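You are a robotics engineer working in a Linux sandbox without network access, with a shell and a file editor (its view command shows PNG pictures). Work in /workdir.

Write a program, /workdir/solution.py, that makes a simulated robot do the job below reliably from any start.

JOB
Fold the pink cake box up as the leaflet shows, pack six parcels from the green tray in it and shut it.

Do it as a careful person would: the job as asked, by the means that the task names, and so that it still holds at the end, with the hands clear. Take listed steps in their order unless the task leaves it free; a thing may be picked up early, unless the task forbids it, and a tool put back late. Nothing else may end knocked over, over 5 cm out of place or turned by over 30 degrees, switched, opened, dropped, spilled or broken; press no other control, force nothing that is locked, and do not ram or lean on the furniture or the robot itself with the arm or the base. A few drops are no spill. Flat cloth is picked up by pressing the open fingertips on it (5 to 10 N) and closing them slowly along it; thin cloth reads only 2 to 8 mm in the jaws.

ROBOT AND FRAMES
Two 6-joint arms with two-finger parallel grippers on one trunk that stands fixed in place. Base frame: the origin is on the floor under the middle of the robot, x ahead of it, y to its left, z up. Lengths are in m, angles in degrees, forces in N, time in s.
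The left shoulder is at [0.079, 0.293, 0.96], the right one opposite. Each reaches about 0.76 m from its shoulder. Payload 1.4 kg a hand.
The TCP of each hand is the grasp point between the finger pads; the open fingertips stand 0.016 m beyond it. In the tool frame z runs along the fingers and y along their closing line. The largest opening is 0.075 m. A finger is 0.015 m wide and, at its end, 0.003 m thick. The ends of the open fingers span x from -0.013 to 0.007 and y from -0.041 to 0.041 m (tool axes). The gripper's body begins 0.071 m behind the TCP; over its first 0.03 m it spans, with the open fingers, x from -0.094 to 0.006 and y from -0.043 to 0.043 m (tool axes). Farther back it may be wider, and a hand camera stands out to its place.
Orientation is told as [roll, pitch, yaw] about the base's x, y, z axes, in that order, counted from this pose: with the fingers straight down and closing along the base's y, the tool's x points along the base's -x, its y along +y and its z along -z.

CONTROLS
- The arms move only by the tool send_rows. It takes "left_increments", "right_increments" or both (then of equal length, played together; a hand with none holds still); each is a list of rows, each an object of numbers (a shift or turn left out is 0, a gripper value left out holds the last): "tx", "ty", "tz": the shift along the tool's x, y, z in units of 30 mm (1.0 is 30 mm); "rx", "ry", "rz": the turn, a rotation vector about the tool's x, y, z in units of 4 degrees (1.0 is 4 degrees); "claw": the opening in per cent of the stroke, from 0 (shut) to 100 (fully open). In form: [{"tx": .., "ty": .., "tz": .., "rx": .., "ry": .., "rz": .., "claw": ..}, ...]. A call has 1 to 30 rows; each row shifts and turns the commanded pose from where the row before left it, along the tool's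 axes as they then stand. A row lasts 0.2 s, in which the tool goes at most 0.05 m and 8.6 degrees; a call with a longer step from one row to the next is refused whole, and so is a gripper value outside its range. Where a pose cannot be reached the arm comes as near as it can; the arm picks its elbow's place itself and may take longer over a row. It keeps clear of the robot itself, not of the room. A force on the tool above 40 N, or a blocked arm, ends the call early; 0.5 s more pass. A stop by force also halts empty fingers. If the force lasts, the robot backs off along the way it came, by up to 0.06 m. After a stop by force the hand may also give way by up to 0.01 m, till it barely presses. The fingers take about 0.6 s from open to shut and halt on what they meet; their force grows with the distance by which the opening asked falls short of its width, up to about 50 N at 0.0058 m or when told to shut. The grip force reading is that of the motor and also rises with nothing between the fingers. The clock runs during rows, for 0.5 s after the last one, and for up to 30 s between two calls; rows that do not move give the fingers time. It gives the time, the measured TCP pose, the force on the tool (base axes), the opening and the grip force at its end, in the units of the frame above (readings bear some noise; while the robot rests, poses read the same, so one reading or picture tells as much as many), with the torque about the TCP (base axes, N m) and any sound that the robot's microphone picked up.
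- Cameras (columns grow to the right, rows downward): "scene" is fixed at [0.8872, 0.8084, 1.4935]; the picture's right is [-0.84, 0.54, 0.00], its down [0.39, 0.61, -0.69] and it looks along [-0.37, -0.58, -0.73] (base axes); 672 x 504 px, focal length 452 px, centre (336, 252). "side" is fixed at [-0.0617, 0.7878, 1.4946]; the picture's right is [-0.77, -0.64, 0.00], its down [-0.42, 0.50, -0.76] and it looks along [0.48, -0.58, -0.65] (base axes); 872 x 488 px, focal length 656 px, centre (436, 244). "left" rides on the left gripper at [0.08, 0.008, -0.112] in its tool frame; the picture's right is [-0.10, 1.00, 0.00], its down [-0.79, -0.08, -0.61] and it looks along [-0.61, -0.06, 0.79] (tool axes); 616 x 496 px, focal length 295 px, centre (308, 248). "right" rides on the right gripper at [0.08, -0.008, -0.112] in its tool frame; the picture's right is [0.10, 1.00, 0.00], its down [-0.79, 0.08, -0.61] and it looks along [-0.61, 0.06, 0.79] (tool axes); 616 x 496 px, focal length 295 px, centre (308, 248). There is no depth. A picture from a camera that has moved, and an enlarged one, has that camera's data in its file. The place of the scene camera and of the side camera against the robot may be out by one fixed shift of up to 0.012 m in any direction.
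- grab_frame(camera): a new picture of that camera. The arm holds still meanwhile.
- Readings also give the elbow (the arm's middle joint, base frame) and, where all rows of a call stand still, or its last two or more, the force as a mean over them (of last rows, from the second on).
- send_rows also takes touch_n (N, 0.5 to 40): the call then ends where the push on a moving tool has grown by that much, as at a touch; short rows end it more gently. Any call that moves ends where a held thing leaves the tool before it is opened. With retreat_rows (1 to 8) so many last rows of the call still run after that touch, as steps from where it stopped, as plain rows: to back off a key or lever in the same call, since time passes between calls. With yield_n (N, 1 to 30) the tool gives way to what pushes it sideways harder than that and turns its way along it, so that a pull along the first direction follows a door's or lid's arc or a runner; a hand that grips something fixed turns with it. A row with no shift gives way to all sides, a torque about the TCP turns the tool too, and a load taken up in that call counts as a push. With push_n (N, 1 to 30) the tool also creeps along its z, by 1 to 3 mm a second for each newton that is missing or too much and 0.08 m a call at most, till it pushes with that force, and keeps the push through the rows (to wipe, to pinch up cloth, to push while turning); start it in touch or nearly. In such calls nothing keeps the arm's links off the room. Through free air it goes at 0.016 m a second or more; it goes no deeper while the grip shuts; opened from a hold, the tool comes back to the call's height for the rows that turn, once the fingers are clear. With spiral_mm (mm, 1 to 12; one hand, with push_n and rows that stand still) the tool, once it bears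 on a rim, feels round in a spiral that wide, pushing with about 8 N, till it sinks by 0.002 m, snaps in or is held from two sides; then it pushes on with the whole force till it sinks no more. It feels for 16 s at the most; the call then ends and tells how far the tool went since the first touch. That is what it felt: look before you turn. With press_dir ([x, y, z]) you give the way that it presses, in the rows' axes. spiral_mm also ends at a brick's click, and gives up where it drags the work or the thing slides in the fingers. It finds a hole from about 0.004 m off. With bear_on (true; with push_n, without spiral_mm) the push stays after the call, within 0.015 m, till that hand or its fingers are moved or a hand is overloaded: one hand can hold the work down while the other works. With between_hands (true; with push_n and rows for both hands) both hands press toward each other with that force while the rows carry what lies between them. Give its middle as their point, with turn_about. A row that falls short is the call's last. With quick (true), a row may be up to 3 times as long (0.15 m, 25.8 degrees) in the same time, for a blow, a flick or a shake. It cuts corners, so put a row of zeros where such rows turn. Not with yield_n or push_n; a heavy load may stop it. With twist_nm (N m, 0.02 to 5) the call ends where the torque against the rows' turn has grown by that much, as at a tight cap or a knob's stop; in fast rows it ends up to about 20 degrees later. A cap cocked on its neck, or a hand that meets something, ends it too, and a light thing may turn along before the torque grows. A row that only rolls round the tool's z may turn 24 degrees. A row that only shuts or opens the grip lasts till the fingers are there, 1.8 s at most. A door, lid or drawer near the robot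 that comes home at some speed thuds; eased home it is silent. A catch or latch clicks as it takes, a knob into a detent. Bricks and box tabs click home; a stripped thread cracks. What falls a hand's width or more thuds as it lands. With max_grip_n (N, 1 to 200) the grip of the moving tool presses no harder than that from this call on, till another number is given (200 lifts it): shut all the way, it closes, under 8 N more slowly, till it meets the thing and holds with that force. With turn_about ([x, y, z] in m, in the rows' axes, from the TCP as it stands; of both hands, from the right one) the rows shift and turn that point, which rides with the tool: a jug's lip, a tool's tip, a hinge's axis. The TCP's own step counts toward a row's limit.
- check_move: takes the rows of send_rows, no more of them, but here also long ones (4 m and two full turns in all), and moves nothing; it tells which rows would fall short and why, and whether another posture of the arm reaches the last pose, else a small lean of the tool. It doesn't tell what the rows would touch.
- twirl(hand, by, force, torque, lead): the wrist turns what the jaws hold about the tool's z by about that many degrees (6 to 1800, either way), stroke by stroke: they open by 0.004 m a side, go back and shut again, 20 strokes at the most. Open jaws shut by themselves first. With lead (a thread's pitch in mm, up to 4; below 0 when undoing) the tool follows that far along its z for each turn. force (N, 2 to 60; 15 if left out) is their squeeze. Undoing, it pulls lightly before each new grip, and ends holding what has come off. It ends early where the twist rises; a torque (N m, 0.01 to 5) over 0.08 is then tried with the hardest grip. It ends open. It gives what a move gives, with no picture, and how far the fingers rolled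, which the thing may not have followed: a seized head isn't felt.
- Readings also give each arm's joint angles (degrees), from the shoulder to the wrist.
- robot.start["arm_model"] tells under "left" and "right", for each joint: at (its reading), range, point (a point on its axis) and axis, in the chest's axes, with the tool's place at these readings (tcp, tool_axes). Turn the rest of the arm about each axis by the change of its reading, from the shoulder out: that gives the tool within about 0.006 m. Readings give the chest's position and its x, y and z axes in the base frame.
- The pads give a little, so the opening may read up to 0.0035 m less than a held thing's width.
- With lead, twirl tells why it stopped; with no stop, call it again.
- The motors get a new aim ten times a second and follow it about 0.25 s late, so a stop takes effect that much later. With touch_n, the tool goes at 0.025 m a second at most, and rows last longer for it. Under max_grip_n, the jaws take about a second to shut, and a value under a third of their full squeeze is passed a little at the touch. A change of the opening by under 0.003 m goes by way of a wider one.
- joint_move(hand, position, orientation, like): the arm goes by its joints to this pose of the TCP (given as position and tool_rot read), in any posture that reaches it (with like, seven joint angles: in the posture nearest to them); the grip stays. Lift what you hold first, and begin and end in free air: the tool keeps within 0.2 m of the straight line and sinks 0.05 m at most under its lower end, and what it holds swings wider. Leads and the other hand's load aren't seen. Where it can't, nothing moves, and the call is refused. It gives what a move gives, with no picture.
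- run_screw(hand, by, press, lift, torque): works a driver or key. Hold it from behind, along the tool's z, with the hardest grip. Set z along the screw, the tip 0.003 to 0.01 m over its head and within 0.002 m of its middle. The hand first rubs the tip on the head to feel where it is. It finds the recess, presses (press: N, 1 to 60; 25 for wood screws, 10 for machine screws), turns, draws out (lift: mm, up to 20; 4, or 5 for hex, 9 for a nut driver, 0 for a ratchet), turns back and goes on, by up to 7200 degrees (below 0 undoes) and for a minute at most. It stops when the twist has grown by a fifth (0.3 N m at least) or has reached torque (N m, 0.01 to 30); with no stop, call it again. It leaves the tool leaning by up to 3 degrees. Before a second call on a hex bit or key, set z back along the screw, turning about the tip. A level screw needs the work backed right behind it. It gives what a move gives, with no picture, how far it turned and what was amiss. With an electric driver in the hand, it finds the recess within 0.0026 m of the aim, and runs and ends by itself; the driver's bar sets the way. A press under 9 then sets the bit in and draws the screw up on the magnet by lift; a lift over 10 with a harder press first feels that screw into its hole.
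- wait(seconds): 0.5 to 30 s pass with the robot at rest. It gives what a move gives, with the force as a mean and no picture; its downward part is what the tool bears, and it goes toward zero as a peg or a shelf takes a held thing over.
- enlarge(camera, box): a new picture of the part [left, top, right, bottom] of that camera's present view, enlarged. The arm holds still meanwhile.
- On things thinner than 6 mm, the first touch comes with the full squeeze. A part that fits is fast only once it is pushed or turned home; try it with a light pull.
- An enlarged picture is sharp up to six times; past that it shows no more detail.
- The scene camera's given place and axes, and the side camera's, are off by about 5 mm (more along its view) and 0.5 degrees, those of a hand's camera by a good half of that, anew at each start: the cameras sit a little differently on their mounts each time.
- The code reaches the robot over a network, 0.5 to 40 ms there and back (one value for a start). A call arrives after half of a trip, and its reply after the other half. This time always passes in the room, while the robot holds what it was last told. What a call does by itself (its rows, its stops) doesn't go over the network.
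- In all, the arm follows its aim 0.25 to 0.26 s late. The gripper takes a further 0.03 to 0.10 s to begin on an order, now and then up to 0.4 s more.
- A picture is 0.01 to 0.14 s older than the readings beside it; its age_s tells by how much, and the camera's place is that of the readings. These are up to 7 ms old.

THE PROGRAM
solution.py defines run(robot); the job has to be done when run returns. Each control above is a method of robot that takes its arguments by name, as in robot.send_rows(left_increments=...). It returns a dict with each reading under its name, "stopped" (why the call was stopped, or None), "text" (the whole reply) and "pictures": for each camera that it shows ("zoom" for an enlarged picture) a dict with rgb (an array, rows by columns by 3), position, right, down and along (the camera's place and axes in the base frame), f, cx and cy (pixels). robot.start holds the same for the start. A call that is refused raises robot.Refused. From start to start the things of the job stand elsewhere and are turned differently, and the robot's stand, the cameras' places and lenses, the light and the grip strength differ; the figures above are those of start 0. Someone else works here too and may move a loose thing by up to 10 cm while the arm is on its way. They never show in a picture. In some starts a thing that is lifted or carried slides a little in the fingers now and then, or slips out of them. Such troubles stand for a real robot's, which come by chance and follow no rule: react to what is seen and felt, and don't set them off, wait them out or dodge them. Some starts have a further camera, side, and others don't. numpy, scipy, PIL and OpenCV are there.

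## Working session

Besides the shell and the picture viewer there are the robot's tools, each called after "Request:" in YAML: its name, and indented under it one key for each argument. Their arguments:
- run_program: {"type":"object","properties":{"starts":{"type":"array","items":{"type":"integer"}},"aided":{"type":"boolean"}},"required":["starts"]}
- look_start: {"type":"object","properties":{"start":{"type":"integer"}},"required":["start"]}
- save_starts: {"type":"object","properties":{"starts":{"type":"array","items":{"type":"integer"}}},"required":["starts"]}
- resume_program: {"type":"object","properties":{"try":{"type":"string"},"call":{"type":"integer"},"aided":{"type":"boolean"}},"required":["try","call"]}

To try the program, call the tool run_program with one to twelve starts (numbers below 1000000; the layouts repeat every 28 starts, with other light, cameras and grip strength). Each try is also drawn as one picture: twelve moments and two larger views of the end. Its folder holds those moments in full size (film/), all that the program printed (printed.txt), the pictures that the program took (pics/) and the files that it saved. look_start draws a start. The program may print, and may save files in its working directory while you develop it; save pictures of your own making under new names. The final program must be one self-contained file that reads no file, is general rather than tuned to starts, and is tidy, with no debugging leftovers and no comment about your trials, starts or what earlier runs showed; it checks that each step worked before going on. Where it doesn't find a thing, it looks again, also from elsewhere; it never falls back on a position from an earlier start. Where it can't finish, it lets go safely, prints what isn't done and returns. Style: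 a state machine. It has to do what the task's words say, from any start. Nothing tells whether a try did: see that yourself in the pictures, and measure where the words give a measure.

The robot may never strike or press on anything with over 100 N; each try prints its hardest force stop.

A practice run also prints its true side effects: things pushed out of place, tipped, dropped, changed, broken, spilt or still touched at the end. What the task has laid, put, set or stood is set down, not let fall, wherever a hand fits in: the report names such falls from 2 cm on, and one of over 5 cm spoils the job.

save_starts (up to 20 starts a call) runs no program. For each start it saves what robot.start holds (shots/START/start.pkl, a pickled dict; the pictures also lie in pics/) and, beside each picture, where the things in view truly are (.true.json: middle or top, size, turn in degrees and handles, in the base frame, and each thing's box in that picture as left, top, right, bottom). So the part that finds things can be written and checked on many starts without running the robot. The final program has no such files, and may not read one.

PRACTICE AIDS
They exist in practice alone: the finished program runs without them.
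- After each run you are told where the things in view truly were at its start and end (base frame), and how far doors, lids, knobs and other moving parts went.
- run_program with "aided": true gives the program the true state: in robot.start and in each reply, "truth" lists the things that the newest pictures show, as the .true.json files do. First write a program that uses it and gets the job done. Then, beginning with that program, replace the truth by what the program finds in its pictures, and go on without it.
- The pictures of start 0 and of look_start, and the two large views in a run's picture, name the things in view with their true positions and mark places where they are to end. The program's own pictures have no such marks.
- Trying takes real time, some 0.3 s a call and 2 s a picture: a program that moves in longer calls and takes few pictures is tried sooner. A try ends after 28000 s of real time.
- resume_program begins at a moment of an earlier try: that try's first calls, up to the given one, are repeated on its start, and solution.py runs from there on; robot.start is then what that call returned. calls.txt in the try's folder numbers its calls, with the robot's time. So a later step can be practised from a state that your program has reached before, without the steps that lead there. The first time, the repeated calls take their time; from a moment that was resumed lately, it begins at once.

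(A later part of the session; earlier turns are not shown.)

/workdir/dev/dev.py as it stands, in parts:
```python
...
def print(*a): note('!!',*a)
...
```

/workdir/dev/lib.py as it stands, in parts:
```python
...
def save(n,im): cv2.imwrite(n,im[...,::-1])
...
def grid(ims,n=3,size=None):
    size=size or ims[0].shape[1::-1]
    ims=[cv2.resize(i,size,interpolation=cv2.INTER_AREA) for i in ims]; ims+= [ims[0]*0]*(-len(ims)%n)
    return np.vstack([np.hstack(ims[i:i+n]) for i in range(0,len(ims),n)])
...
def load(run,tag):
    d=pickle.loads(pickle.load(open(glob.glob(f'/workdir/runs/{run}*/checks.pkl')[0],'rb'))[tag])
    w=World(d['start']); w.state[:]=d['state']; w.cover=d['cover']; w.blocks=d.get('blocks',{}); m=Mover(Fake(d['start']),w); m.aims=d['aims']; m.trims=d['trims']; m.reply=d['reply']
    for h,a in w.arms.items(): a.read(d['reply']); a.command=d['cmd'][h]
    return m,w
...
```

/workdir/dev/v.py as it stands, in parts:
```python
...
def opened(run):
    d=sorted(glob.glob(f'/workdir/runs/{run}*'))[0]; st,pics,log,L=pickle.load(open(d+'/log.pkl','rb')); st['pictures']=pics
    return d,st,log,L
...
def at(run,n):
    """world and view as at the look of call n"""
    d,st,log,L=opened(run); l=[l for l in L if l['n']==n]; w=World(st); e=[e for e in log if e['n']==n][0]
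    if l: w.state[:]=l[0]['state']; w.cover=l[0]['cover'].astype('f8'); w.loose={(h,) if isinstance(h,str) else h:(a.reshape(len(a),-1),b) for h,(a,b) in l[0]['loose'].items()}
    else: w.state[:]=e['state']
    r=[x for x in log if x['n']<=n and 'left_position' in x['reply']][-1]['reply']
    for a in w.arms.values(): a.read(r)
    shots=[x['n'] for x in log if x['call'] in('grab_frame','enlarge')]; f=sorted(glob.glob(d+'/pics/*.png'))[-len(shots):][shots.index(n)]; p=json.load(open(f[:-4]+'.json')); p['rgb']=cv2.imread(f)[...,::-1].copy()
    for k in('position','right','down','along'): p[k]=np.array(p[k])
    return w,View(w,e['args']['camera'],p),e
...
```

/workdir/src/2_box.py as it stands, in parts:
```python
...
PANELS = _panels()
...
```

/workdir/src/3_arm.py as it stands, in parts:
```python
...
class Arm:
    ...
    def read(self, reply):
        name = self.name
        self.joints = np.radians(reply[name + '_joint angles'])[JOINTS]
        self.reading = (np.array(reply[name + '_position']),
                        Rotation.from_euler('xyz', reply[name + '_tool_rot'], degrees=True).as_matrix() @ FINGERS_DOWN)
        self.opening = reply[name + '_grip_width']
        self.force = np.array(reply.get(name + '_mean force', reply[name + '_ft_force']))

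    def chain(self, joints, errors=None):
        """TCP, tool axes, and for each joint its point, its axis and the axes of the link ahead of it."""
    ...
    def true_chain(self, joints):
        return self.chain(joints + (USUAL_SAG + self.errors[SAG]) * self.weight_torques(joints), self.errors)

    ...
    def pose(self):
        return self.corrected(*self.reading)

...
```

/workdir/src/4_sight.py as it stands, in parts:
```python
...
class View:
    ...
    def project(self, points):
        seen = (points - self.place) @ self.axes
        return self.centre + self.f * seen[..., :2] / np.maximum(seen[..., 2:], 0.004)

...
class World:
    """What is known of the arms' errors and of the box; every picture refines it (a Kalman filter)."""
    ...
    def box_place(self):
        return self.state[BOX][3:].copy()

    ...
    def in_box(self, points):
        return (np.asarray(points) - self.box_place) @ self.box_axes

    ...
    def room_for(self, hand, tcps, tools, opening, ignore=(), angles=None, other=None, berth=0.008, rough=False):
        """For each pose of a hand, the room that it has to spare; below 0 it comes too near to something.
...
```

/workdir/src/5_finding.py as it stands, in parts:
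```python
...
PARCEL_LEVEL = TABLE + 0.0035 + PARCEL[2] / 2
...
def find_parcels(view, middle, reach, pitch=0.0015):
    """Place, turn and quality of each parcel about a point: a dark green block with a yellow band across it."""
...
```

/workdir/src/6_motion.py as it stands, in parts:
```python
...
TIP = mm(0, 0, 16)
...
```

```bash
cd /workdir; cat src/5_finding.py | sed -n '/^PARCEL\|^TRAY/,$p'; grep -n "STATE" runs/073_start46/log.txt | sed -n '/:9[0-5][0-9] /p' | cut -c1-100; ls runs/073_start46/pics | wc -l; ls runs/073_start46/pics | tail -12; python3 - <<'E'
__name__='x'
exec(open('/workdir/dev/v.py').read())
d,st,log,L=opened('073_start46'); print(len([e for e in log if e['call'] in('grab_frame','enlarge')]))
ck=pickle.load(open(d+'/checks.pkl','rb'))
for n in (953,979,1005):
    if n in ck: j=pickle.loads(ck[n])['job']; print(n,j['packed'],j['waiting'])
w=World(st); w.state[:]=log[-1]['state']
for e in log[-40:]:
    for t in e['reply'].get('truth') or []:
        if 'parcel' in t['name']: print(e['n'],t['name'],(w.in_box(t.get('centre',t.get('top')))*1e3).round(),t.get('yaw'),t.get('tilt'))
    if e['n']>log[-1]['n']-36 and e['reply'].get('truth'): break
E
```

```text
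TRAY = mm(200, 260, 12)
PARCEL = mm(64, 36, 19)
PARCEL_LEVEL = TABLE + 0.0035 + PARCEL[2] / 2


def level_grid(low, high, pitch, height):
    """Points of a map, rows along x and columns along y."""
    x, y = np.meshgrid(*(np.arange(a, b, pitch) for a, b in zip(low, high)), indexing='ij')
    return np.stack([x, y, np.full_like(x, height)], -1)


def seen_from_above(view, grid):
    """The logarithms of red, green and blue at the points of a map, and which of them the view shows."""
    return (*np.moveaxis(sample(view.log, view.project(grid)), -1, 0),
            view.shows(grid.reshape(-1, 3)).reshape(grid.shape[:2]))


def rectangle(size):
    return np.array([(-1, -1), (1, -1), (1, 1), (-1, 1)]) * size[:2] / 2


def stencil(outlines, yaw, pitch, half):
    shape = np.zeros((2 * half + 1,) * 2, np.uint8)
    for outline in outlines:
        corners = outline @ about(UP, yaw)[:2, :2].T / pitch + half
        cv2.fillPoly(shape, [np.round(corners[:, ::-1] * 16).astype(np.int32)], 1, shift=4)
    return shape.astype(np.float32)


def find_shape(views, colour, outlines, height, yaws, pitch=0.005):
    """Place, turn and quality of a flat shape's best match in a map of where its colour is."""
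    grid = level_grid((0.1, -0.8), (1.0, 0.9), pitch, height)
    votes = sum(np.clip(colour(red, green, blue), -1, 1) * shown for red, green, blue, shown in
                (seen_from_above(view, grid) for view in views))
    half, best = int(max(np.linalg.norm(o, axis=1).max() for o in outlines) / pitch) + 5, (-np.inf,)
    padded = np.pad(np.clip(votes, -1, 1).astype(np.float32), half)
    for yaw in yaws:
        shape = stencil(outlines, yaw, pitch, half)
        weights = 2 * shape - cv2.dilate(shape, np.ones((9, 9)))
        scores = cv2.matchTemplate(padded, weights, cv2.TM_CCORR) / np.abs(weights).sum()
        if scores.max() > best[0]:
            best = scores.max(), grid[np.unravel_index(scores.argmax(), scores.shape)], yaw
    return best[1], best[2], best[0]


def find_blank(views):
    def pink(red, green, blue):
        return np.where(green > np.log(262), (blue - green + 0.05) / 0.05, np.minimum(blue - green + 0.08, red - green - 0.05) / 0.1)

    return find_shape(views, pink, [panel[3] for panel in PANELS.values()], TABLE + CARD, range(-180, 180, 3))


def find_tray(views):
    def green_tint(red, green, blue):
        return np.minimum(green - red - 0.01, green - blue - 0.03) / 0.08

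    return find_shape(views, green_tint, [rectangle(TRAY)], TABLE + TRAY[2], range(0, 180, 3))


def find_table_edge(views, box, pitch=0.005):
    """The x of the last long straight change of colour between the robot and the box."""
    grid = level_grid((0.1, box[1] - 0.45), (box[0] - 0.06, box[1] + 0.5), pitch, TABLE)
    steps = np.zeros(len(grid) - 4)
    for view in views:
        red, _, blue, shown = seen_from_above(view, grid)
        change = (red - blue)[4:] - (red - blue)[:-4] + 0.3 * np.abs(red[4:] - red[:-4])
        both = shown[4:] & shown[:-4]
        steps = np.maximum(steps, [np.median(row[seen]) if seen.sum() > 45 else 0 for row, seen in zip(change, both)])
    clear = np.flatnonzero(steps > 0.1)
    return grid[clear[-1] + 1, 0, 0] if len(clear) else None


def find_parcels(view, middle, reach, pitch=0.0015):
    """Place, turn and quality of each parcel about a point: a dark green block with a yellow band across it."""
    grid = level_grid(middle[:2] - reach - 0.05, middle[:2] + reach + 0.05, pitch, middle[2])
    red, green, _, shown = seen_from_above(view, grid)
    lighter = cv2.morphologyEx(red * shown, cv2.MORPH_CLOSE, cv2.getStructuringElement(cv2.MORPH_ELLIPSE, (45, 45)))
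    bright, yellow = (cv2.morphologyEx(layer, cv2.MORPH_TOPHAT, np.ones((7, 7))) for layer in (red, red - green))
    dark = np.clip((lighter - red) / 0.25 - 0.25, 0, 1) * np.clip((green - red) / 0.08, 0, 1) * shown
    band = np.clip(np.minimum(bright / 0.35, yellow / 0.15), 0, 1) * np.minimum(2 * cv2.morphologyEx(dark, cv2.MORPH_CLOSE, np.ones((7, 7))), 1)
    dark = np.maximum(dark, band)
    half = int(0.055 / pitch)

    def match(yaw, slant, part):
        """The top and the foot of a parcel seen aslant lie apart in the map, to either side of its middle."""
        slant = slant @ about(UP, yaw)[:2, :2]
        outline = cv2.convexHull(np.vstack([rectangle(PARCEL) + slant, rectangle(PARCEL) - slant]).astype(np.float32))[:, 0]
        body, strip = (stencil([o], yaw, pitch, half) for o in (outline, rectangle(mm(2, 32)) + slant))
        rim = cv2.dilate(body, np.ones((9, 9))) - body
        return (cv2.filter2D(dark[part], -1, body / body.sum() - 0.7 * rim / rim.sum(), borderType=cv2.BORDER_CONSTANT)
                + cv2.filter2D(band[part], -1, 0.5 * strip / strip.sum(), borderType=cv2.BORDER_CONSTANT))

    rough, found = np.max([match(yaw, np.zeros(2), ...) for yaw in range(0, 180, 15)], 0), []
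    while rough.max() > 0.5 and len(found) < 12:
        cell = np.unravel_index(rough.argmax(), rough.shape)
        part = tuple(slice(max(k - half - 10, 0), k + half + 11) for k in cell)
        away = grid[cell] - view.place
        near = np.linalg.norm(grid[part] - grid[cell], axis=-1) < 0.012
        scores = np.array([match(yaw, away[:2] / -away[2] * PARCEL[2] / 2, part) * near for yaw in range(0, 180, 3)])
        step, *best = np.unravel_index(scores.argmax(), scores.shape)
        place = grid[part][tuple(best)]
        found.append((place, 3. * step, scores.max()))
        rough[cell] = 0
        rough[(np.abs((grid - place) @ about(UP, 3. * step))[..., :2] < PARCEL[:2] * 0.8).all(-1)] = 0
    return [(place, yaw, quality) for place, yaw, quality in found
            if quality > 0.7 and not any(better > quality and np.linalg.norm(other - place) < 0.03 for other, _, better in found)]
198:900 STATE take t=1525 [402 217  -9] nea=91 far=89 rim=87 inn=92 fro=89 nfe=90 ffe=90 nbe=89
199:910 STATE put t=1541 [402 217  -9] nea=91 nw=90 fw=88 bac=40 nbe=89 tuc=66
201:918 STATE take t=1553 [404 215 -10] far=89 nw=90 rim=87 inn=92 fro=89 nfe=90 ffe=90 tuc=66
202:927 STATE put t=1570 [404 215 -10] nea=91 far=89 rim=87 inn=92 fro=89 nfe=90 ffe=90 fbe=90
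204:937 STATE count t=1586 [403 218  -9] nea=91 far=89 rim=87 inn=92 fro=89 nfe=90 ffe=90 fbe=90
205:952 STATE take t=1617 [403 218  -9] nea=91 far=89 rim=87 inn=92 fro=89 nfe=90 ffe=90 nbe=89
207:956 STATE recover t=1627 [403 218  -9] far=89 rim=87 inn=92 fro=89 bac=40 nfe=90 ffe=90 fbe=90
408
949_left.json
949_left.png
959_left.json
959_left.png
968_right.json
968_right.png
977_right.json
977_right.png
986_left.json
986_left.png
995_left.json
995_left.png
200
979 {0, 1, 2, 3, 4} [(array([0.4 , 0.19, 0.73]), np.float64(81.0))]
1005 {0, 1, 2, 3, 4} [(array([0.4 , 0.19, 0.73]), np.float64(81.0))]
995 parcel [58. 41. 11.] 79.0 0
995 parcel [-45.  40.  10.] 80.0 0
995 parcel [ 7. 41. 10.] 79.0 0
995 parcel [ 59. -29.  11.] -100.0 0
995 parcel [-44. -30.  10.] -101.0 0
995 parcel [  8. -27.  10.] -100.0 0
996 parcel [58. 41. 11.] 79.0 0
996 parcel [-45.  40.  10.] 80.0 0
996 parcel [ 7. 41. 10.] 79.0 0
996 parcel [ 59. -29.  11.] -100.0 0
996 parcel [-44. -30.  10.] -101.0 0
996 parcel [  8. -27.  10.] -100.0 0
997 parcel [58. 41. 11.] 79.0 0
997 parcel [-45.  40.  10.] 80.0 0
997 parcel [ 7. 41. 10.] 79.0 0
997 parcel [ 59. -29.  11.] -100.0 0
997 parcel [-44. -30.  10.] -101.0 0
997 parcel [  8. -27.  10.] -100.0 0
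998 parcel [58. 41. 11.] 79.0 0
998 parcel [-45.  40.  10.] 80.0 0
998 parcel [ 7. 41. 10.] 79.0 0
998 parcel [ 59. -29.  11.] -100.0 0
998 parcel [-44. -30.  10.] -101.0 0
998 parcel [  8. -27.  10.] -100.0 0
999 parcel [58. 41. 11.] 79.0 0
999 parcel [-45.  40.  10.] 80.0 0
999 parcel [ 7. 41. 10.] 79.0 0
999 parcel [ 59. -29.  11.] -100.0 0
999 parcel [-44. -30.  10.] -101.0 0
999 parcel [  8. -27.  10.] -100.0 0
```

```bash
cd /workdir; ls runs/073_start46/pics | grep png | sort -n | tail -32 | tr '\n' ' '; python3 - <<'E'
import re
s=open('/workdir/dev/v.py').read()
s=s.replace("""shots=[x['n'] for x in log if x['call'] in('grab_frame','enlarge')]; f=sorted(glob.glob(d+'/pics/*.png'))[-len(shots):][shots.index(n)];""","""shots=[x['n'] for x in log if x['call'] in('grab_frame','enlarge')]; fs=sorted(glob.glob(d+'/pics/*.png'),key=lambda f:int(f.split('/')[-1].split('_')[0]))
    fs=[f for f in fs if not f.split('/')[-1].startswith('000')]; f=fs[shots.index(n)] if len(fs)==len(shots) else fs[-len(shots):][shots.index(n)];""")
open('/workdir/dev/v.py','w').write(s)
E
python3 - <<'E'
__name__='x'
exec(open('/workdir/dev/v.py').read())
d,st,log,L=opened('073_start46'); ims=[]
print([(e['n'],e['args'].get('camera')) for e in log if e['call']=='grab_frame' and 930<e['n']<985])
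for e in log:
    if e['call']=='grab_frame' and 937<e['n']<=957:
        w,v,_=at('073_start46',e['n']); f=find_parcels(v,np.r_[w.box_place[:2],PARCEL_LEVEL],0.14 if e['args']['camera']=='left' else .4)
        print(e['n'],[((w.in_box(p)[:2]*1e3).round().tolist(),y,round(float(q),2)) for p,y,q in f]); im=v.rgb.copy()
        for p,y,q in f: cv2.circle(im,tuple(v.project(p).astype(int).tolist()),5,(255,0,0),-1)
        ims.append(im)
save('/tmp/a.png',grid(ims,3,(560,450)))
E
```

```text
949_left.png 959_left.png 968_right.png 977_right.png 986_left.png 995_left.png 1005_left.png 1009_right.png 1013_right.png 1017_left.png 1021_left.png 1026_left.png 1029_left.png 1033_right.png 1037_right.png 1041_left.png 1045_left.png 1048_left.png 1053_left.png 1056_left.png 1060_right.png 1064_right.png 1068_left.png 1071_left.png 1074_left.png 1079_left.png 1082_left.png 1086_right.png 1090_right.png 1095_left.png 1098_left.png 1101_left.png [(931, 'left'), (940, 'left'), (944, 'right'), (948, 'right'), (952, 'left'), (956, 'left'), (961, 'left'), (964, 'left'), (968, 'right'), (972, 'right'), (976, 'left'), (979, 'left'), (982, 'left')]
940 [([-52.0, 39.0], np.float64(78.0), 1.29), ([-52.0, -31.0], np.float64(81.0), 1.19), ([-2.0, 40.0], np.float64(81.0), 1.17), ([50.0, 6.0], np.float64(84.0), 0.92)]
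944 []
948 []
952 [([49.0, 39.0], np.float64(78.0), 1.16), ([-2.0, 40.0], np.float64(78.0), 1.24), ([-53.0, 39.0], np.float64(81.0), 1.25), ([-52.0, -31.0], np.float64(78.0), 1.19), ([49.0, -29.0], np.float64(81.0), 0.89), ([-1.0, -29.0], np.float64(78.0), 0.84)]
956 [([-50.0, -32.0], np.float64(78.0), 1.17), ([50.0, -31.0], np.float64(81.0), 1.21), ([50.0, 39.0], np.float64(81.0), 1.17), ([1.0, -30.0], np.float64(81.0), 1.15), ([-51.0, 38.0], np.float64(78.0), 0.91)]
```

View /tmp/a.png

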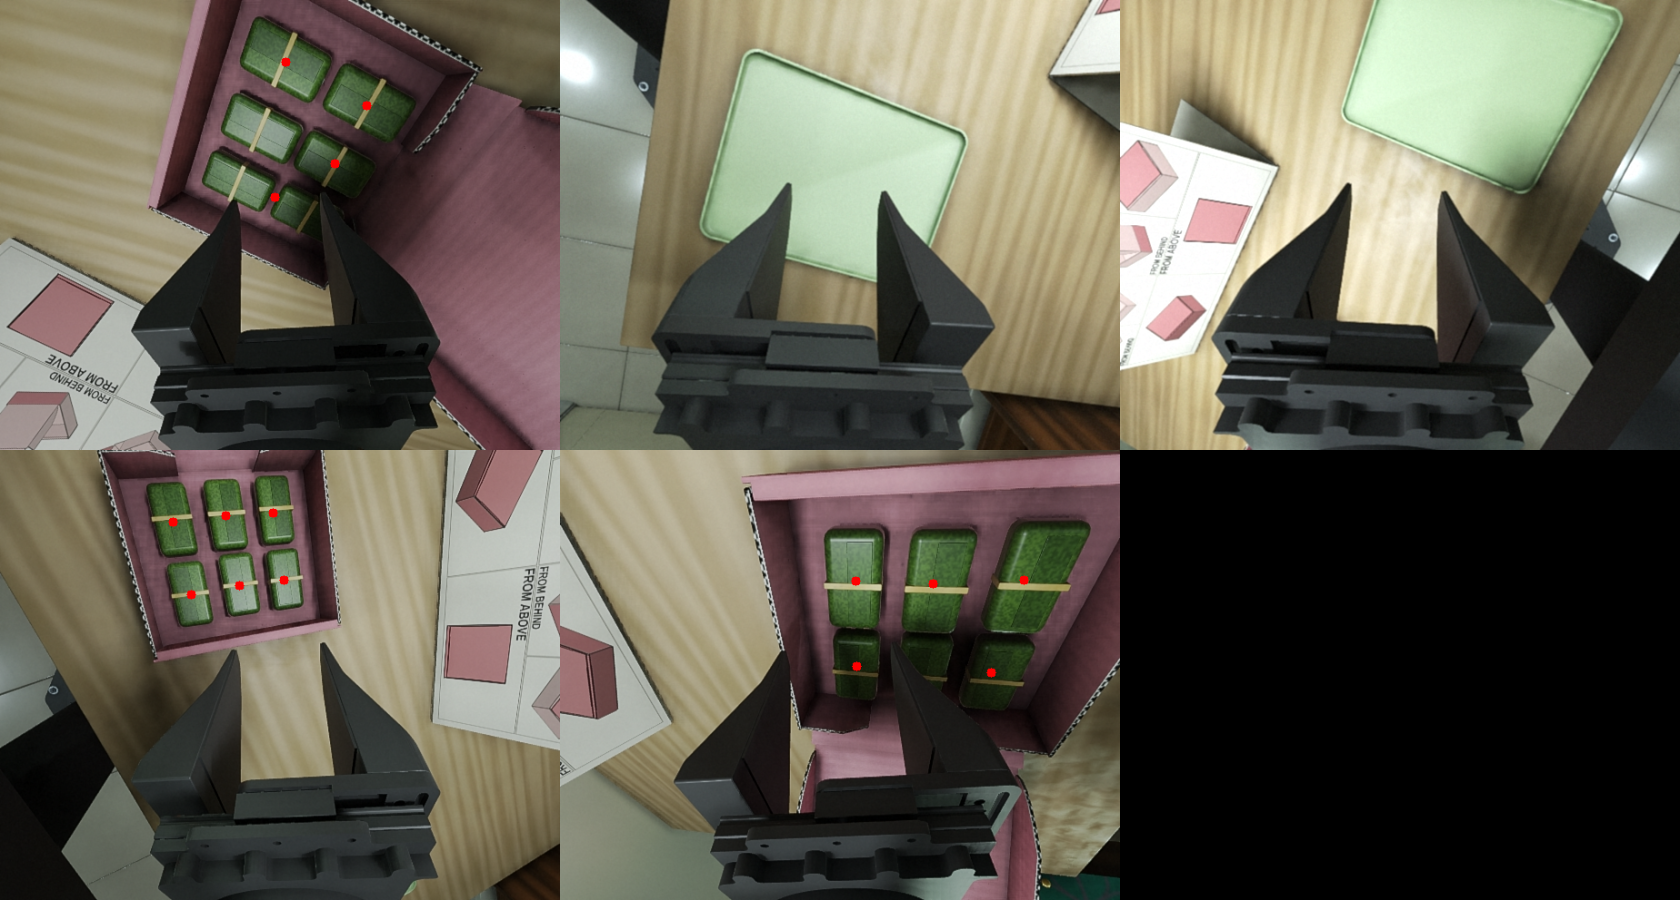

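```bash
cd /workdir; for s in 35 53 31 32 46 49 43 38 33 51 28 36; do echo -n "$s: "; grep -c "OUT OF REACH.*press_rim\|OUT OF REACH.*begin<press" runs/073_start$s/log.txt; done; python3 - <<'E'
__name__='x'
exec(open('/workdir/dev/v.py').read())
for s in (35,53,31,32,46,49,43,38,33,51,28,36):
    d,st,log,L=opened('073_start%d'%s); w=World(st); c=0
    for e in log:
        if e['call']=='send_rows' and any(x[0]=='press_rim' for x in e['where']) and 'right_increments' in e['args']:
            w.state[:]=e['state']
            for a in w.arms.values(): a.read(e['reply'])
            a=w.arms['right']; J=e['aims']['right']; p,R=a.true_chain(J)[:2]
            c+=1
            if c>2: break
            print(s,e['n'],e['args']['right_increments'],'tip',(w.in_box(p+R@TIP)*1e3).round(),'got',(w.in_box(a.pose[0]+a.pose[1]@TIP)*1e3).round(),'J',np.degrees(a.joints).round(),'z',R[:,2].round(2),'x',R[:,0].round(2),'room %.0f'%(1e3*w.room_for('right',a.pose[0][None],a.pose[1][None],0,list(PANELS))[0]),'eye',(a.pose[0]+a.pose[1]@a.camera[0]).round(2),'wr',a.chain(a.joints)[2][4].round(2))
E
```

```text
35: 9
53: 9
31: 1
32: 1
46: 1
49: 1
43: 0
38: 0
33: 0
51: 0
28: 0
36: 0
35 293 4 tip [-63. -79.  76.] got [-65. -79.  75.] J [ 72.  51. 103. -32. 102. -97.] z [ 0.5   0.69 -0.52] x [ 0.86 -0.45  0.23] room 10 eye [0.33 0.11 0.89] wr [0.2  0.15 0.92]
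35 294 2 tip [-63. -79.  76.] got [-63. -78.  77.] J [ 72.  51. 103. -32. 102. -97.] z [ 0.5   0.69 -0.52] x [ 0.86 -0.45  0.23] room 7 eye [0.33 0.11 0.89] wr [0.21 0.15 0.92]
53 330 4 tip [-63. -79.  76.] got [-59. -80.  76.] J [ 72.  53. 100. -29. 106. -96.] z [ 0.5   0.69 -0.52] x [ 0.86 -0.45  0.23] room 8 eye [0.34 0.12 0.89] wr [0.21 0.15 0.92]
53 331 2 tip [-63. -79.  76.] got [-62. -78.  77.] J [ 72.  53. 100. -30. 106. -96.] z [ 0.5   0.69 -0.52] x [ 0.86 -0.45  0.23] room 8 eye [0.34 0.12 0.89] wr [0.21 0.16 0.92]
31 287 4 tip [ 62. -78.  76.] got [  64. -131.   96.] J [32. 60. 64. 28. 48. 43.] z [-0.11  0.82 -0.56] x [-0.99 -0.05  0.12] room -13 eye [ 0.37 -0.    0.91] wr [ 0.53 -0.01  0.96]
31 289 3 tip [ 62. -78.  76.] got [ 63. -80.  75.] J [35. 69. 57. 17. 45. 50.] z [-0.11  0.82 -0.56] x [-0.99 -0.05  0.12] room -15 eye [0.37 0.04 0.87] wr [0.53 0.03 0.92]
32 327 4 tip [ 62. -78.  76.] got [  64. -118.   87.] J [31. 61. 66. 26. 45. 48.] z [-0.09  0.82 -0.56] x [-0.99 -0.03  0.12] room -16 eye [ 0.37 -0.    0.89] wr [ 0.53 -0.01  0.94]
32 329 3 tip [ 62. -78.  76.] got [ 62. -79.  75.] J [34. 66. 63. 15. 42. 54.] z [-0.09  0.82 -0.56] x [-0.99 -0.03  0.12] room -15 eye [0.38 0.03 0.87] wr [0.53 0.02 0.92]
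46 318 4 tip [ 62. -78.  76.] got [  66. -112.   91.] J [33. 63. 61. 27. 46. 44.] z [-0.1   0.82 -0.56] x [-0.99 -0.04  0.12] room -14 eye [0.37 0.01 0.9 ] wr [0.53 0.   0.94]
46 320 3 tip [ 62. -78.  76.] got [ 63. -79.  75.] J [35. 69. 58. 18. 43. 49.] z [-0.1   0.82 -0.56] x [-0.99 -0.04  0.12] room -16 eye [0.37 0.04 0.87] wr [0.53 0.03 0.92]
49 335 4 tip [ 62. -78.  76.] got [  62. -123.   93.] J [31. 57. 71. 27. 48. 45.] z [-0.09  0.82 -0.56] x [-0.99 -0.02  0.12] room -18 eye [ 0.36 -0.    0.9 ] wr [ 0.52 -0.02  0.95]
49 337 3 tip [ 62. -78.  76.] got [ 62. -80.  76.] J [34. 64. 66. 16. 44. 52.] z [-0.09  0.82 -0.56] x [-0.99 -0.02  0.12] room -18 eye [0.37 0.03 0.87] wr [0.52 0.01 0.92]
43 322 4 tip [ 62. -78.  76.] got [ 62. -80.  77.] J [34. 65. 66. 13. 43. 54.] z [-0.07  0.82 -0.56] x [-0.99 -0.01  0.12] room -16 eye [0.37 0.04 0.87] wr [0.52 0.02 0.92]
43 323 2 tip [ 62. -78.  76.] got [ 62. -79.  75.] J [35. 65. 65. 13. 43. 54.] z [-0.07  0.82 -0.56] x [-0.99 -0.01  0.12] room -17 eye [0.37 0.04 0.87] wr [0.52 0.02 0.92]
38 309 5 tip [ 62. -78.  76.] got [ 64. -78.  77.] J [34. 71. 52. 21. 42. 46.] z [-0.11  0.82 -0.56] x [-0.99 -0.05  0.12] room 6 eye [0.39 0.04 0.87] wr [0.54 0.03 0.92]
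38 310 2 tip [ 62. -78.  76.] got [ 61. -79.  73.] J [34. 71. 53. 21. 42. 47.] z [-0.11  0.82 -0.56] x [-0.99 -0.05  0.12] room 6 eye [0.39 0.03 0.87] wr [0.54 0.03 0.92]
33 318 4 tip [ 44. -78.  76.] got [ 48. -77.  79.] J [38. 79. 36. 25. 45. 58.] z [-0.11  0.82 -0.56] x [-0.99 -0.05  0.12] room 4 eye [0.38 0.09 0.87] wr [0.53 0.07 0.93]
33 319 2 tip [ 44. -78.  76.] got [ 41. -80.  68.] J [38. 79. 38. 24. 44. 58.] z [-0.11  0.82 -0.56] x [-0.99 -0.05  0.12] room 1 eye [0.37 0.09 0.87] wr [0.53 0.07 0.92]
51 326 4 tip [ 44. -78.  76.] got [ 44. -80.  73.] J [34. 76. 44. 26. 45. 56.] z [-0.05  0.83 -0.56] x [-0.99  0.02  0.12] room 4 eye [0.39 0.06 0.87] wr [0.55 0.03 0.91]
51 327 2 tip [ 44. -78.  76.] got [ 45. -76.  77.] J [34. 76. 42. 26. 45. 56.] z [-0.05  0.83 -0.56] x [-0.99  0.02  0.12] room 2 eye [0.39 0.06 0.87] wr [0.55 0.03 0.92]
28 339 4 tip [ 62. -78.  76.] got [ 62. -77.  79.] J [36. 72. 51. 19. 45. 57.] z [-0.08  0.82 -0.56] x [-0.99 -0.01  0.12] room 8 eye [0.37 0.07 0.88] wr [0.53 0.05 0.93]
28 340 2 tip [ 62. -78.  76.] got [ 63. -78.  76.] J [36. 72. 51. 19. 44. 57.] z [-0.08  0.82 -0.56] x [-0.99 -0.01  0.12] room 8 eye [0.37 0.07 0.87] wr [0.53 0.05 0.92]
36 314 4 tip [ 44. -78.  76.] got [ 45. -78.  77.] J [33. 73. 49. 25. 44. 50.] z [-0.08  0.82 -0.56] x [-0.99 -0.01  0.12] room 2 eye [0.39 0.05 0.87] wr [0.55 0.02 0.92]
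36 315 2 tip [ 44. -78.  76.] got [ 45. -78.  77.] J [34. 73. 49. 24. 43. 50.] z [-0.08  0.82 -0.56] x [-0.99 -0.01  0.12] room 2 eye [0.39 0.05 0.87] wr [0.55 0.02 0.92]
```

```bash
cd /workdir && wc -l src/* && cat src/6_motion.py
```

```text
    68 src/1_basics.py
    92 src/2_box.py
   213 src/3_arm.py
   475 src/4_sight.py
   109 src/5_finding.py
   328 src/6_motion.py
   589 src/7_folds.py
   222 src/8_lid.py
    96 src/9_parcels.py
   356 src/9z_job.py
  2548 total


# ---------------------------------------------------------------- moving
FELL_SHORT = 'the arm did not follow'
PARKED = {name: (np.array([0.28, side * 0.42, TABLE + 0.21]), about(UP, side * 25) @ FINGERS_DOWN)
          for name, side in (('left', 1), ('right', -1))}


def between(start, end, share):
    (p0, r0), (p1, r1) = start, end
    return p0 + share * (p1 - p0), r0 @ turn(share * turn_vector(r0.T @ r1))


def pose_gap(start, end):
    return np.linalg.norm(end[0] - start[0]), np.degrees(np.linalg.norm(turn_vector(start[1].T @ end[1])))


def lies_apart(one, other, distance, degrees):
    return np.linalg.norm(one[:2] - other[:2]) > distance or abs(wrapped(one[2] - other[2])) > degrees


def carried_along(pose, start, end):
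    """Where a pose goes when the box goes from one lie to another."""
    change = about(UP, end[2] - start[2])
    return np.r_[end[:2], 0] + change @ (pose[0] - np.r_[start[:2], 0]), change @ pose[1]


def held(values, k):
    return values[min(k, len(values) - 1)]


def raised(pose, height):
    return pose[0] + height * UP, pose[1]


class Mover:
    """Takes true poses of the hands and turns them into rows."""

    def __init__(self, robot, world):
        self.robot, self.world, self.arms = robot, world, world.arms
        self.aims = {name: arm.joints.copy() for name, arm in self.arms.items()}
        self.trims = {name: np.zeros(3) for name in self.arms}
        self.reply, self.adrift, self.pins, self.clicks = robot.start, set(), {}, 0

    def call(self, control, **arguments):
        reply = getattr(self.robot, control)(**arguments)
        self.clicks += str(reply.get('heard')).count('click')
        if 'left_position' in reply:
            self.reply = reply
            for arm in self.arms.values():
                arm.read(reply)
        return reply

    def rest(self, seconds=0.5):
        self.call('wait', seconds=seconds)

    def view(self, camera):
        return View(self.world, camera, self.call('grab_frame', camera=camera)['pictures'][camera])

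    def close_view(self, middle, half_width=0.24):
        """The scene camera's picture of the surroundings of a point, enlarged."""
        whole = View(self.world, 'scene', self.robot.start['pictures']['scene'])
        size = np.array(whole.hidden.shape[::-1], float)
        half = min(whole.f * half_width / whole.depth(middle), size[0] / 2) * size / size[0]
        centre = np.clip(whole.project(middle), half, size - half)
        reply = self.call('enlarge', camera='scene', box=[float(v) for v in (*(centre - half), *(centre + half))])
        return View(self.world, 'scene', reply['pictures']['zoom'])

    def glance(self, name, distance=0.02):
        """Bring the box's place and its loose creases up to date by what a hand sees from where it is."""
        self.rest()
        return self.world.study(self.view(name), distance)

    def look(self, name, distance=0.02):
        """The same where much depends on it, with the scene camera's second opinion."""
        if not self.glance(name, distance):
            raise Trouble('the box is not where it was')
        if self.world.loose:
            self.world.study(self.close_view(self.world.outline(carried_by(sum(self.world.loose, ()))).mean(0)), 0)

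    def confirm(self, name, *poses):
        """Make sure that the box still lies about where it did, and suit poses that were planned for it."""
        lie = self.world.box_lie
        if not self.glance(name) or lies_apart(lie, self.world.box_lie, 0.014, 5):
            raise Trouble('the box has moved')
        return [carried_along(pose, lie, self.world.box_lie) for pose in poses]

    def peer(self, name, eye, targets, unlike=(), opening=None):
        """A picture of the targets, by a hand's camera from about this point."""
        self.travel(name, plan_look(self.world, name, eye, targets, unlike), opening)
        self.rest()
        return self.view(name)

    def park(self, name, opening=None):
        if pose_gap(self.aim(name), PARKED[name])[0] > 0.02:
            self.travel(name, PARKED[name], opening)

    def withdraw(self):
        """Park the right hand, and the left one first if that may be in its way."""
        if self.way_to('right', PARKED['right'], 0)[0] > 1e-4:
            self.park('left')
        self.park('right')

    def let_go(self, name, keep_grip=False):
        """Ease any press, open the jaws somewhat and lift the hand clear."""
        arm = self.arms[name]
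        self.pins.pop(name, None)
        if arm.pose[0][2] < TABLE + 0.09:
            self.play({name: [arm.joints] * 4}, None if keep_grip else {name: arm.opening + 0.016})
            self.play({name: self.way_up(name, self.aims[name], 0.13)})

    def squeeze(self, name):
        return self.reply[name + '_finger_force']

    def aim(self, name):
        """The true pose that the hand was last sent to."""
        return self.arms[name].true_chain(self.aims[name])[:2]

    def resume_from_reading(self, name):
        arm = self.arms[name]
        arm.command, self.aims[name], self.trims[name] = arm.reading, arm.joints.copy(), np.zeros(3)

    def realign(self, name):
        """After a row that fell short, the commanded pose is unknown; a move by the joints sets it afresh."""
        self.resume_from_reading(name)
        command, reply = self.arms[name].command, self.reply
        try:
            self.call('joint_move', hand=name, position=reply[name + '_position'],
                      orientation=reply[name + '_tool_rot'], like=reply[name + '_joint angles'])
        except self.robot.Refused:
            self.adrift.add(name)
            return
        self.arms[name].command = command
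        self.adrift.discard(name)

    def along_lines(self, name, poses, speed=0.1, seed=None):
        """Joint angles for each row of a way along straight lines through the poses."""
        arm, joints = self.arms[name], self.aims[name] if seed is None else seed
        way, start = [], arm.true_chain(joints)[:2]
        for end in poses:
            distance, degrees = pose_gap(start, end)
            count = max(1, int(np.ceil(max(distance / (0.2 * speed), degrees / min(7., 100 * speed)) - 0.05)))
            for share in np.arange(1, count + 1) / count:
                last, joints = joints, arm.solve(*between(start, end, share), joints)
                if joints is None or np.abs(joints - last).max() > 0.6:
                    raise Trouble(f'the {name} hand cannot reach {np.round(end[0], 3)}')
                way.append(joints)
            start = end
        return way

    def along_joints(self, name, start, end):
        chain, way = self.arms[name].chain, [start]
        for share in np.linspace(0, 1, 121)[1:]:
            joints = start + share * (end - start)
            distance, degrees = pose_gap(chain(way[-1])[:2], chain(joints)[:2])
            if distance > 0.036 or degrees > 6 or share == 1:
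                way.append(joints)
        return way[1:]

    def rows_to(self, name, joints, claw):
        """The row that takes the commanded pose to these joint angles."""
        arm, self.aims[name] = self.arms[name], joints
        (p0, r0), (p1, r1) = arm.command, arm.chain(joints)[:2]
        distance, degrees = pose_gap((p0, r0), (p1 + self.trims[name], r1))
        p1, r1 = arm.command = between((p0, r0), (p1 + self.trims[name], r1), 1 / max(1, distance / 0.049, degrees / 8.5))
        values = np.r_[(p1 - p0) @ r0 / 0.03, np.degrees(turn_vector(r0.T @ r1)) / 4]
        row = dict(zip(('tx', 'ty', 'tz', 'rx', 'ry', 'rz'), map(float, values)))
        if claw is not None:
            row['claw'] = float(np.clip(100 * claw / STROKE, 0, 100))
        return row

    def play(self, ways, claws=None, carrying=False, insist=False, **options):
        """Send the hands along their ways of joint angles together. Returns why they were stopped, if so.

        Card that gives way between the jaws is reported as a lost load; unless a load is carried, the rows go on.
        If insisted on, they also go on after a stop by force, which a fingertip that skids under its press brings about.
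        """
        claws = {name: np.atleast_1d(claw) for name, claw in (claws or {}).items()}
        steps = [{name: (held(way, k), held(claws.get(name, [None]), k)) for name, way in ways.items()}
                 for k in range(max(map(len, ways.values())))]
        stops = 0
        while steps:
            rows = {name + '_increments': [self.rows_to(name, *step[name]) for step in steps[:30]] for name in steps[0]}
            reply = self.call('send_rows', **rows, **options)
            if stopped := reply['stopped']:
                stops, row = stops + 1, re.search(r'row (\d+)', stopped)
                standing = {name: (aim, None) for name, aim in self.aims.items()}
                for name in self.arms:
                    self.resume_from_reading(name)
                if not row or stops > 3 or not ('left the tool' in stopped and not carrying or 'force' in stopped and insist):
                    return stopped
                steps = [{**standing, **step} for step in steps[min(int(row[1]), len(steps)) - 1:]]
                steps = [{name: (self.aims[name] + share * (joints - self.aims[name]), None) for name, (joints, _) in steps[0].items()}
                         for share in (0.35, 0.7, 1)] + steps
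                continue
            for name in steps[0]:
                distance, degrees = pose_gap(self.arms[name].command, self.arms[name].reading)
                if 'out of reach' in reply['text'] or distance > 0.13 or degrees > 40:
                    self.realign(name)
                    return FELL_SHORT
            steps = steps[30:]
        return None

    def line(self, name, poses, speed=0.1, opening=None, **options):
        claws = None if opening is None else {name: opening}
        return self.play({name: self.along_lines(name, poses, speed)}, claws, **options)

    def grip(self, name, opening, **options):
        return self.play({name: [self.aims[name]]}, {name: opening}, **options)

    def way_through(self, name, poses, pushes=None):
        """A row for each pose; a push is a force and the point of the tool that is to give it."""
        arm, joints, way = self.arms[name], self.aims[name], []
        for k, pose in enumerate(poses):
            joints = arm.solve(*pose, joints)
            if joints is None:
                raise Trouble(f'the {name} hand cannot reach {np.round(pose[0], 3)}')
            way.append(arm.pushing(joints, *held(pushes, k)) if pushes else joints)
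        return way

    def follow(self, name, poses, openings=None, pushes=None, **options):
        claws = None if openings is None else {name: openings}
        return self.play({name: self.way_through(name, poses, pushes)}, claws, **options)

    def way_to(self, name, pose, opening):
        """The cost and the rows of a way up, over by the joints and down, at the least height that keeps well clear of everything."""
        arm, goal = self.arms[name], self.arms[name].solve(*pose)
        if goal is None:
            raise Trouble(f'the {name} hand cannot reach {np.round(pose[0], 3)}')
        best = np.inf, None
        for height in (0, 0.08, 0.12, 0.17, 0.23, 0.3):
            up, down = self.way_up(name, self.aims[name], height), self.way_up(name, goal, height)
            way = up + self.along_joints(name, up[-1], down[-1]) + down[-2::-1]
            tcps, tools = map(np.array, zip(*(arm.true_chain(joints)[:2] for joints in way)))
            room = self.world.room_for(name, tcps, tools, max(opening, arm.opening))
            gone = np.r_[0, np.cumsum(np.linalg.norm(np.diff(tcps, axis=0), axis=1) + 0.03 * np.abs(np.diff(way, axis=0)).max(1))]
            wanted = np.minimum(np.minimum(room[0] + 0.2 * gone, room[-1] + 0.2 * (gone[-1] - gone)), 0.02)
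            lack = np.square(np.maximum(wanted - room, 0)).sum()
            if lack + 1e-4 * height < best[0]:
                best = lack + 1e-4 * height, way[1:]
            if lack < 1e-5:
                break
        return best

    def way_up(self, name, joints, height):
        arm, way = self.arms[name], [joints]
        tcp, tool = arm.true_chain(joints)[:2]
        rise = TABLE + height - tcp[2]
        for lift in np.linspace(0, rise, int(np.ceil(max(rise, 0) / 0.025)) + 1)[1:]:
            higher = arm.solve(tcp + lift * UP, tool, way[-1], np.array([3, 3, 20, 3, 3, 3]))
            way.append(way[-1] + [0, -0.06, 0, 0, 0, 0] if higher is None else higher)
        return way

    def travel(self, name, pose, opening=None):
        for _ in range(2):
            if name in self.adrift:
                self.realign(name)
            _, way = self.way_to(name, pose, self.arms[name].opening if opening is None else opening)
            if opening is None:
                stopped = self.play({name: way + way[-1:]}, carrying=True)
            else:
                stopped = self.play({name: way + way[-1:]}, {name: opening}, max_grip_n=200)
            if stopped != FELL_SHORT:
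                break
        if stopped:
            raise Trouble(f'the {name} hand was stopped on its way ({stopped})')

    def settle(self, name, pose, within=0.0008, tries=4):
        """Make up for friction and sag till the free hand truly stands at the pose."""
        arm = self.arms[name]
        for _ in range(tries):
            miss = pose[0] - arm.pose[0]
            if np.linalg.norm(miss) < within:
                break
            self.trims[name] = self.trims[name] + 0.8 * np.clip(self.aim(name)[0] - arm.pose[0], -0.01, 0.01)
            self.line(name, [pose, pose])
        return np.linalg.norm(pose[0] - arm.pose[0])


TIP = mm(0, 0, 16)


def stances(lean=(0, 0), spread=(0, 12, 24, 36), headings=range(-180, 180, 20)):
    """Ways to hold a hand, each with its departure from the wanted lean (degrees toward x and y)."""
    for size in spread:
        for direction in range(0, 360, 45 if size else 360):
            x, y = np.add(lean, size * ray(direction))
            for heading in headings:
                yield size, turn(np.radians([y, -x, 0])) @ about(UP, heading) @ FINGERS_DOWN


def handiest(world, hand, motions, opening, room=0.012, **scene):
    """Of these motions (cost, TCPs, tool axes and whatever else), the one that suits the arm best, or None."""
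    arm, motions = world.arms[hand], list(motions)
    costs, tcps, tools = (np.array(column) for column in list(zip(*motions))[:3])
    joints, slack = arm.reach(tcps, tools)
    slack = np.where(np.abs(np.diff(joints, axis=1, prepend=joints[:, :1])).max((1, 2)) < 1.5, slack.min(1), -1)
    worths = np.minimum(slack, 22) - costs - 1.5 * np.abs(joints[:, 0] - arm.joints).max(1)
    order = np.array([k for k in np.argsort(-worths) if slack[k] > 4], int)
    best, chosen = -np.inf, None
    for batch in np.array_split(order, len(order) // 40 + 1):
        if not len(batch) or worths[batch[0]] <= best:
            break
        spares = world.room_for(hand, np.vstack(tcps[batch]), np.vstack(tools[batch]), opening, rough=True, **scene)
        for k, spare in zip(batch, spares.reshape(len(batch), -1).min(1)):
            if spare > 0 and worths[k] - 1500 * max(room - spare, 0) > best:
                spare = world.room_for(hand, tcps[k], tools[k], opening, **scene).min()
                if spare > 0 and (worth := worths[k] - 1500 * max(room - spare, 0)) > best:
                    best, chosen = worth, motions[k]
    return chosen


def plan_look(world, hand, eye, targets, unlike):
    """The handiest pose from which a hand's camera sees the targets past its fingers, unlike the given tool axes."""
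    arm, motions = world.arms[hand], []
    homeward = unit((arm.points[0] - eye) * [1, 1, 0])
    for lean, tool in stances(spread=(0, 15, 30, 45)):
        novelty = min((min(pose_gap((eye, tool), (eye, other))[1], 60) for other in unlike), default=0)
        for shift in (-0.04, 0, 0.04, 0.09, 0.15):
            place = eye + shift * homeward
            seen = (targets - place) @ (tool @ arm.camera[1])
            across, down = np.abs(seen[:, 0]) / np.maximum(seen[:, 2], 0.01), seen[:, 1] / np.maximum(seen[:, 2], 0.01)
            share = np.mean((across < 1) & (down > -0.8) & (down < np.minimum(0.02 + 1.1 * across, 0.58)))
            motions.append((0.12 * lean + 150 * abs(shift) - 60 * share - 0.3 * novelty, [place - tool @ arm.camera[0]], [tool]))
    motion = handiest(world, hand, motions, STROKE, 0.03)
    if motion is None:
        raise Trouble(f'the {hand} hand finds no place to look from')
    return motion[1][0], motion[2][0]
```

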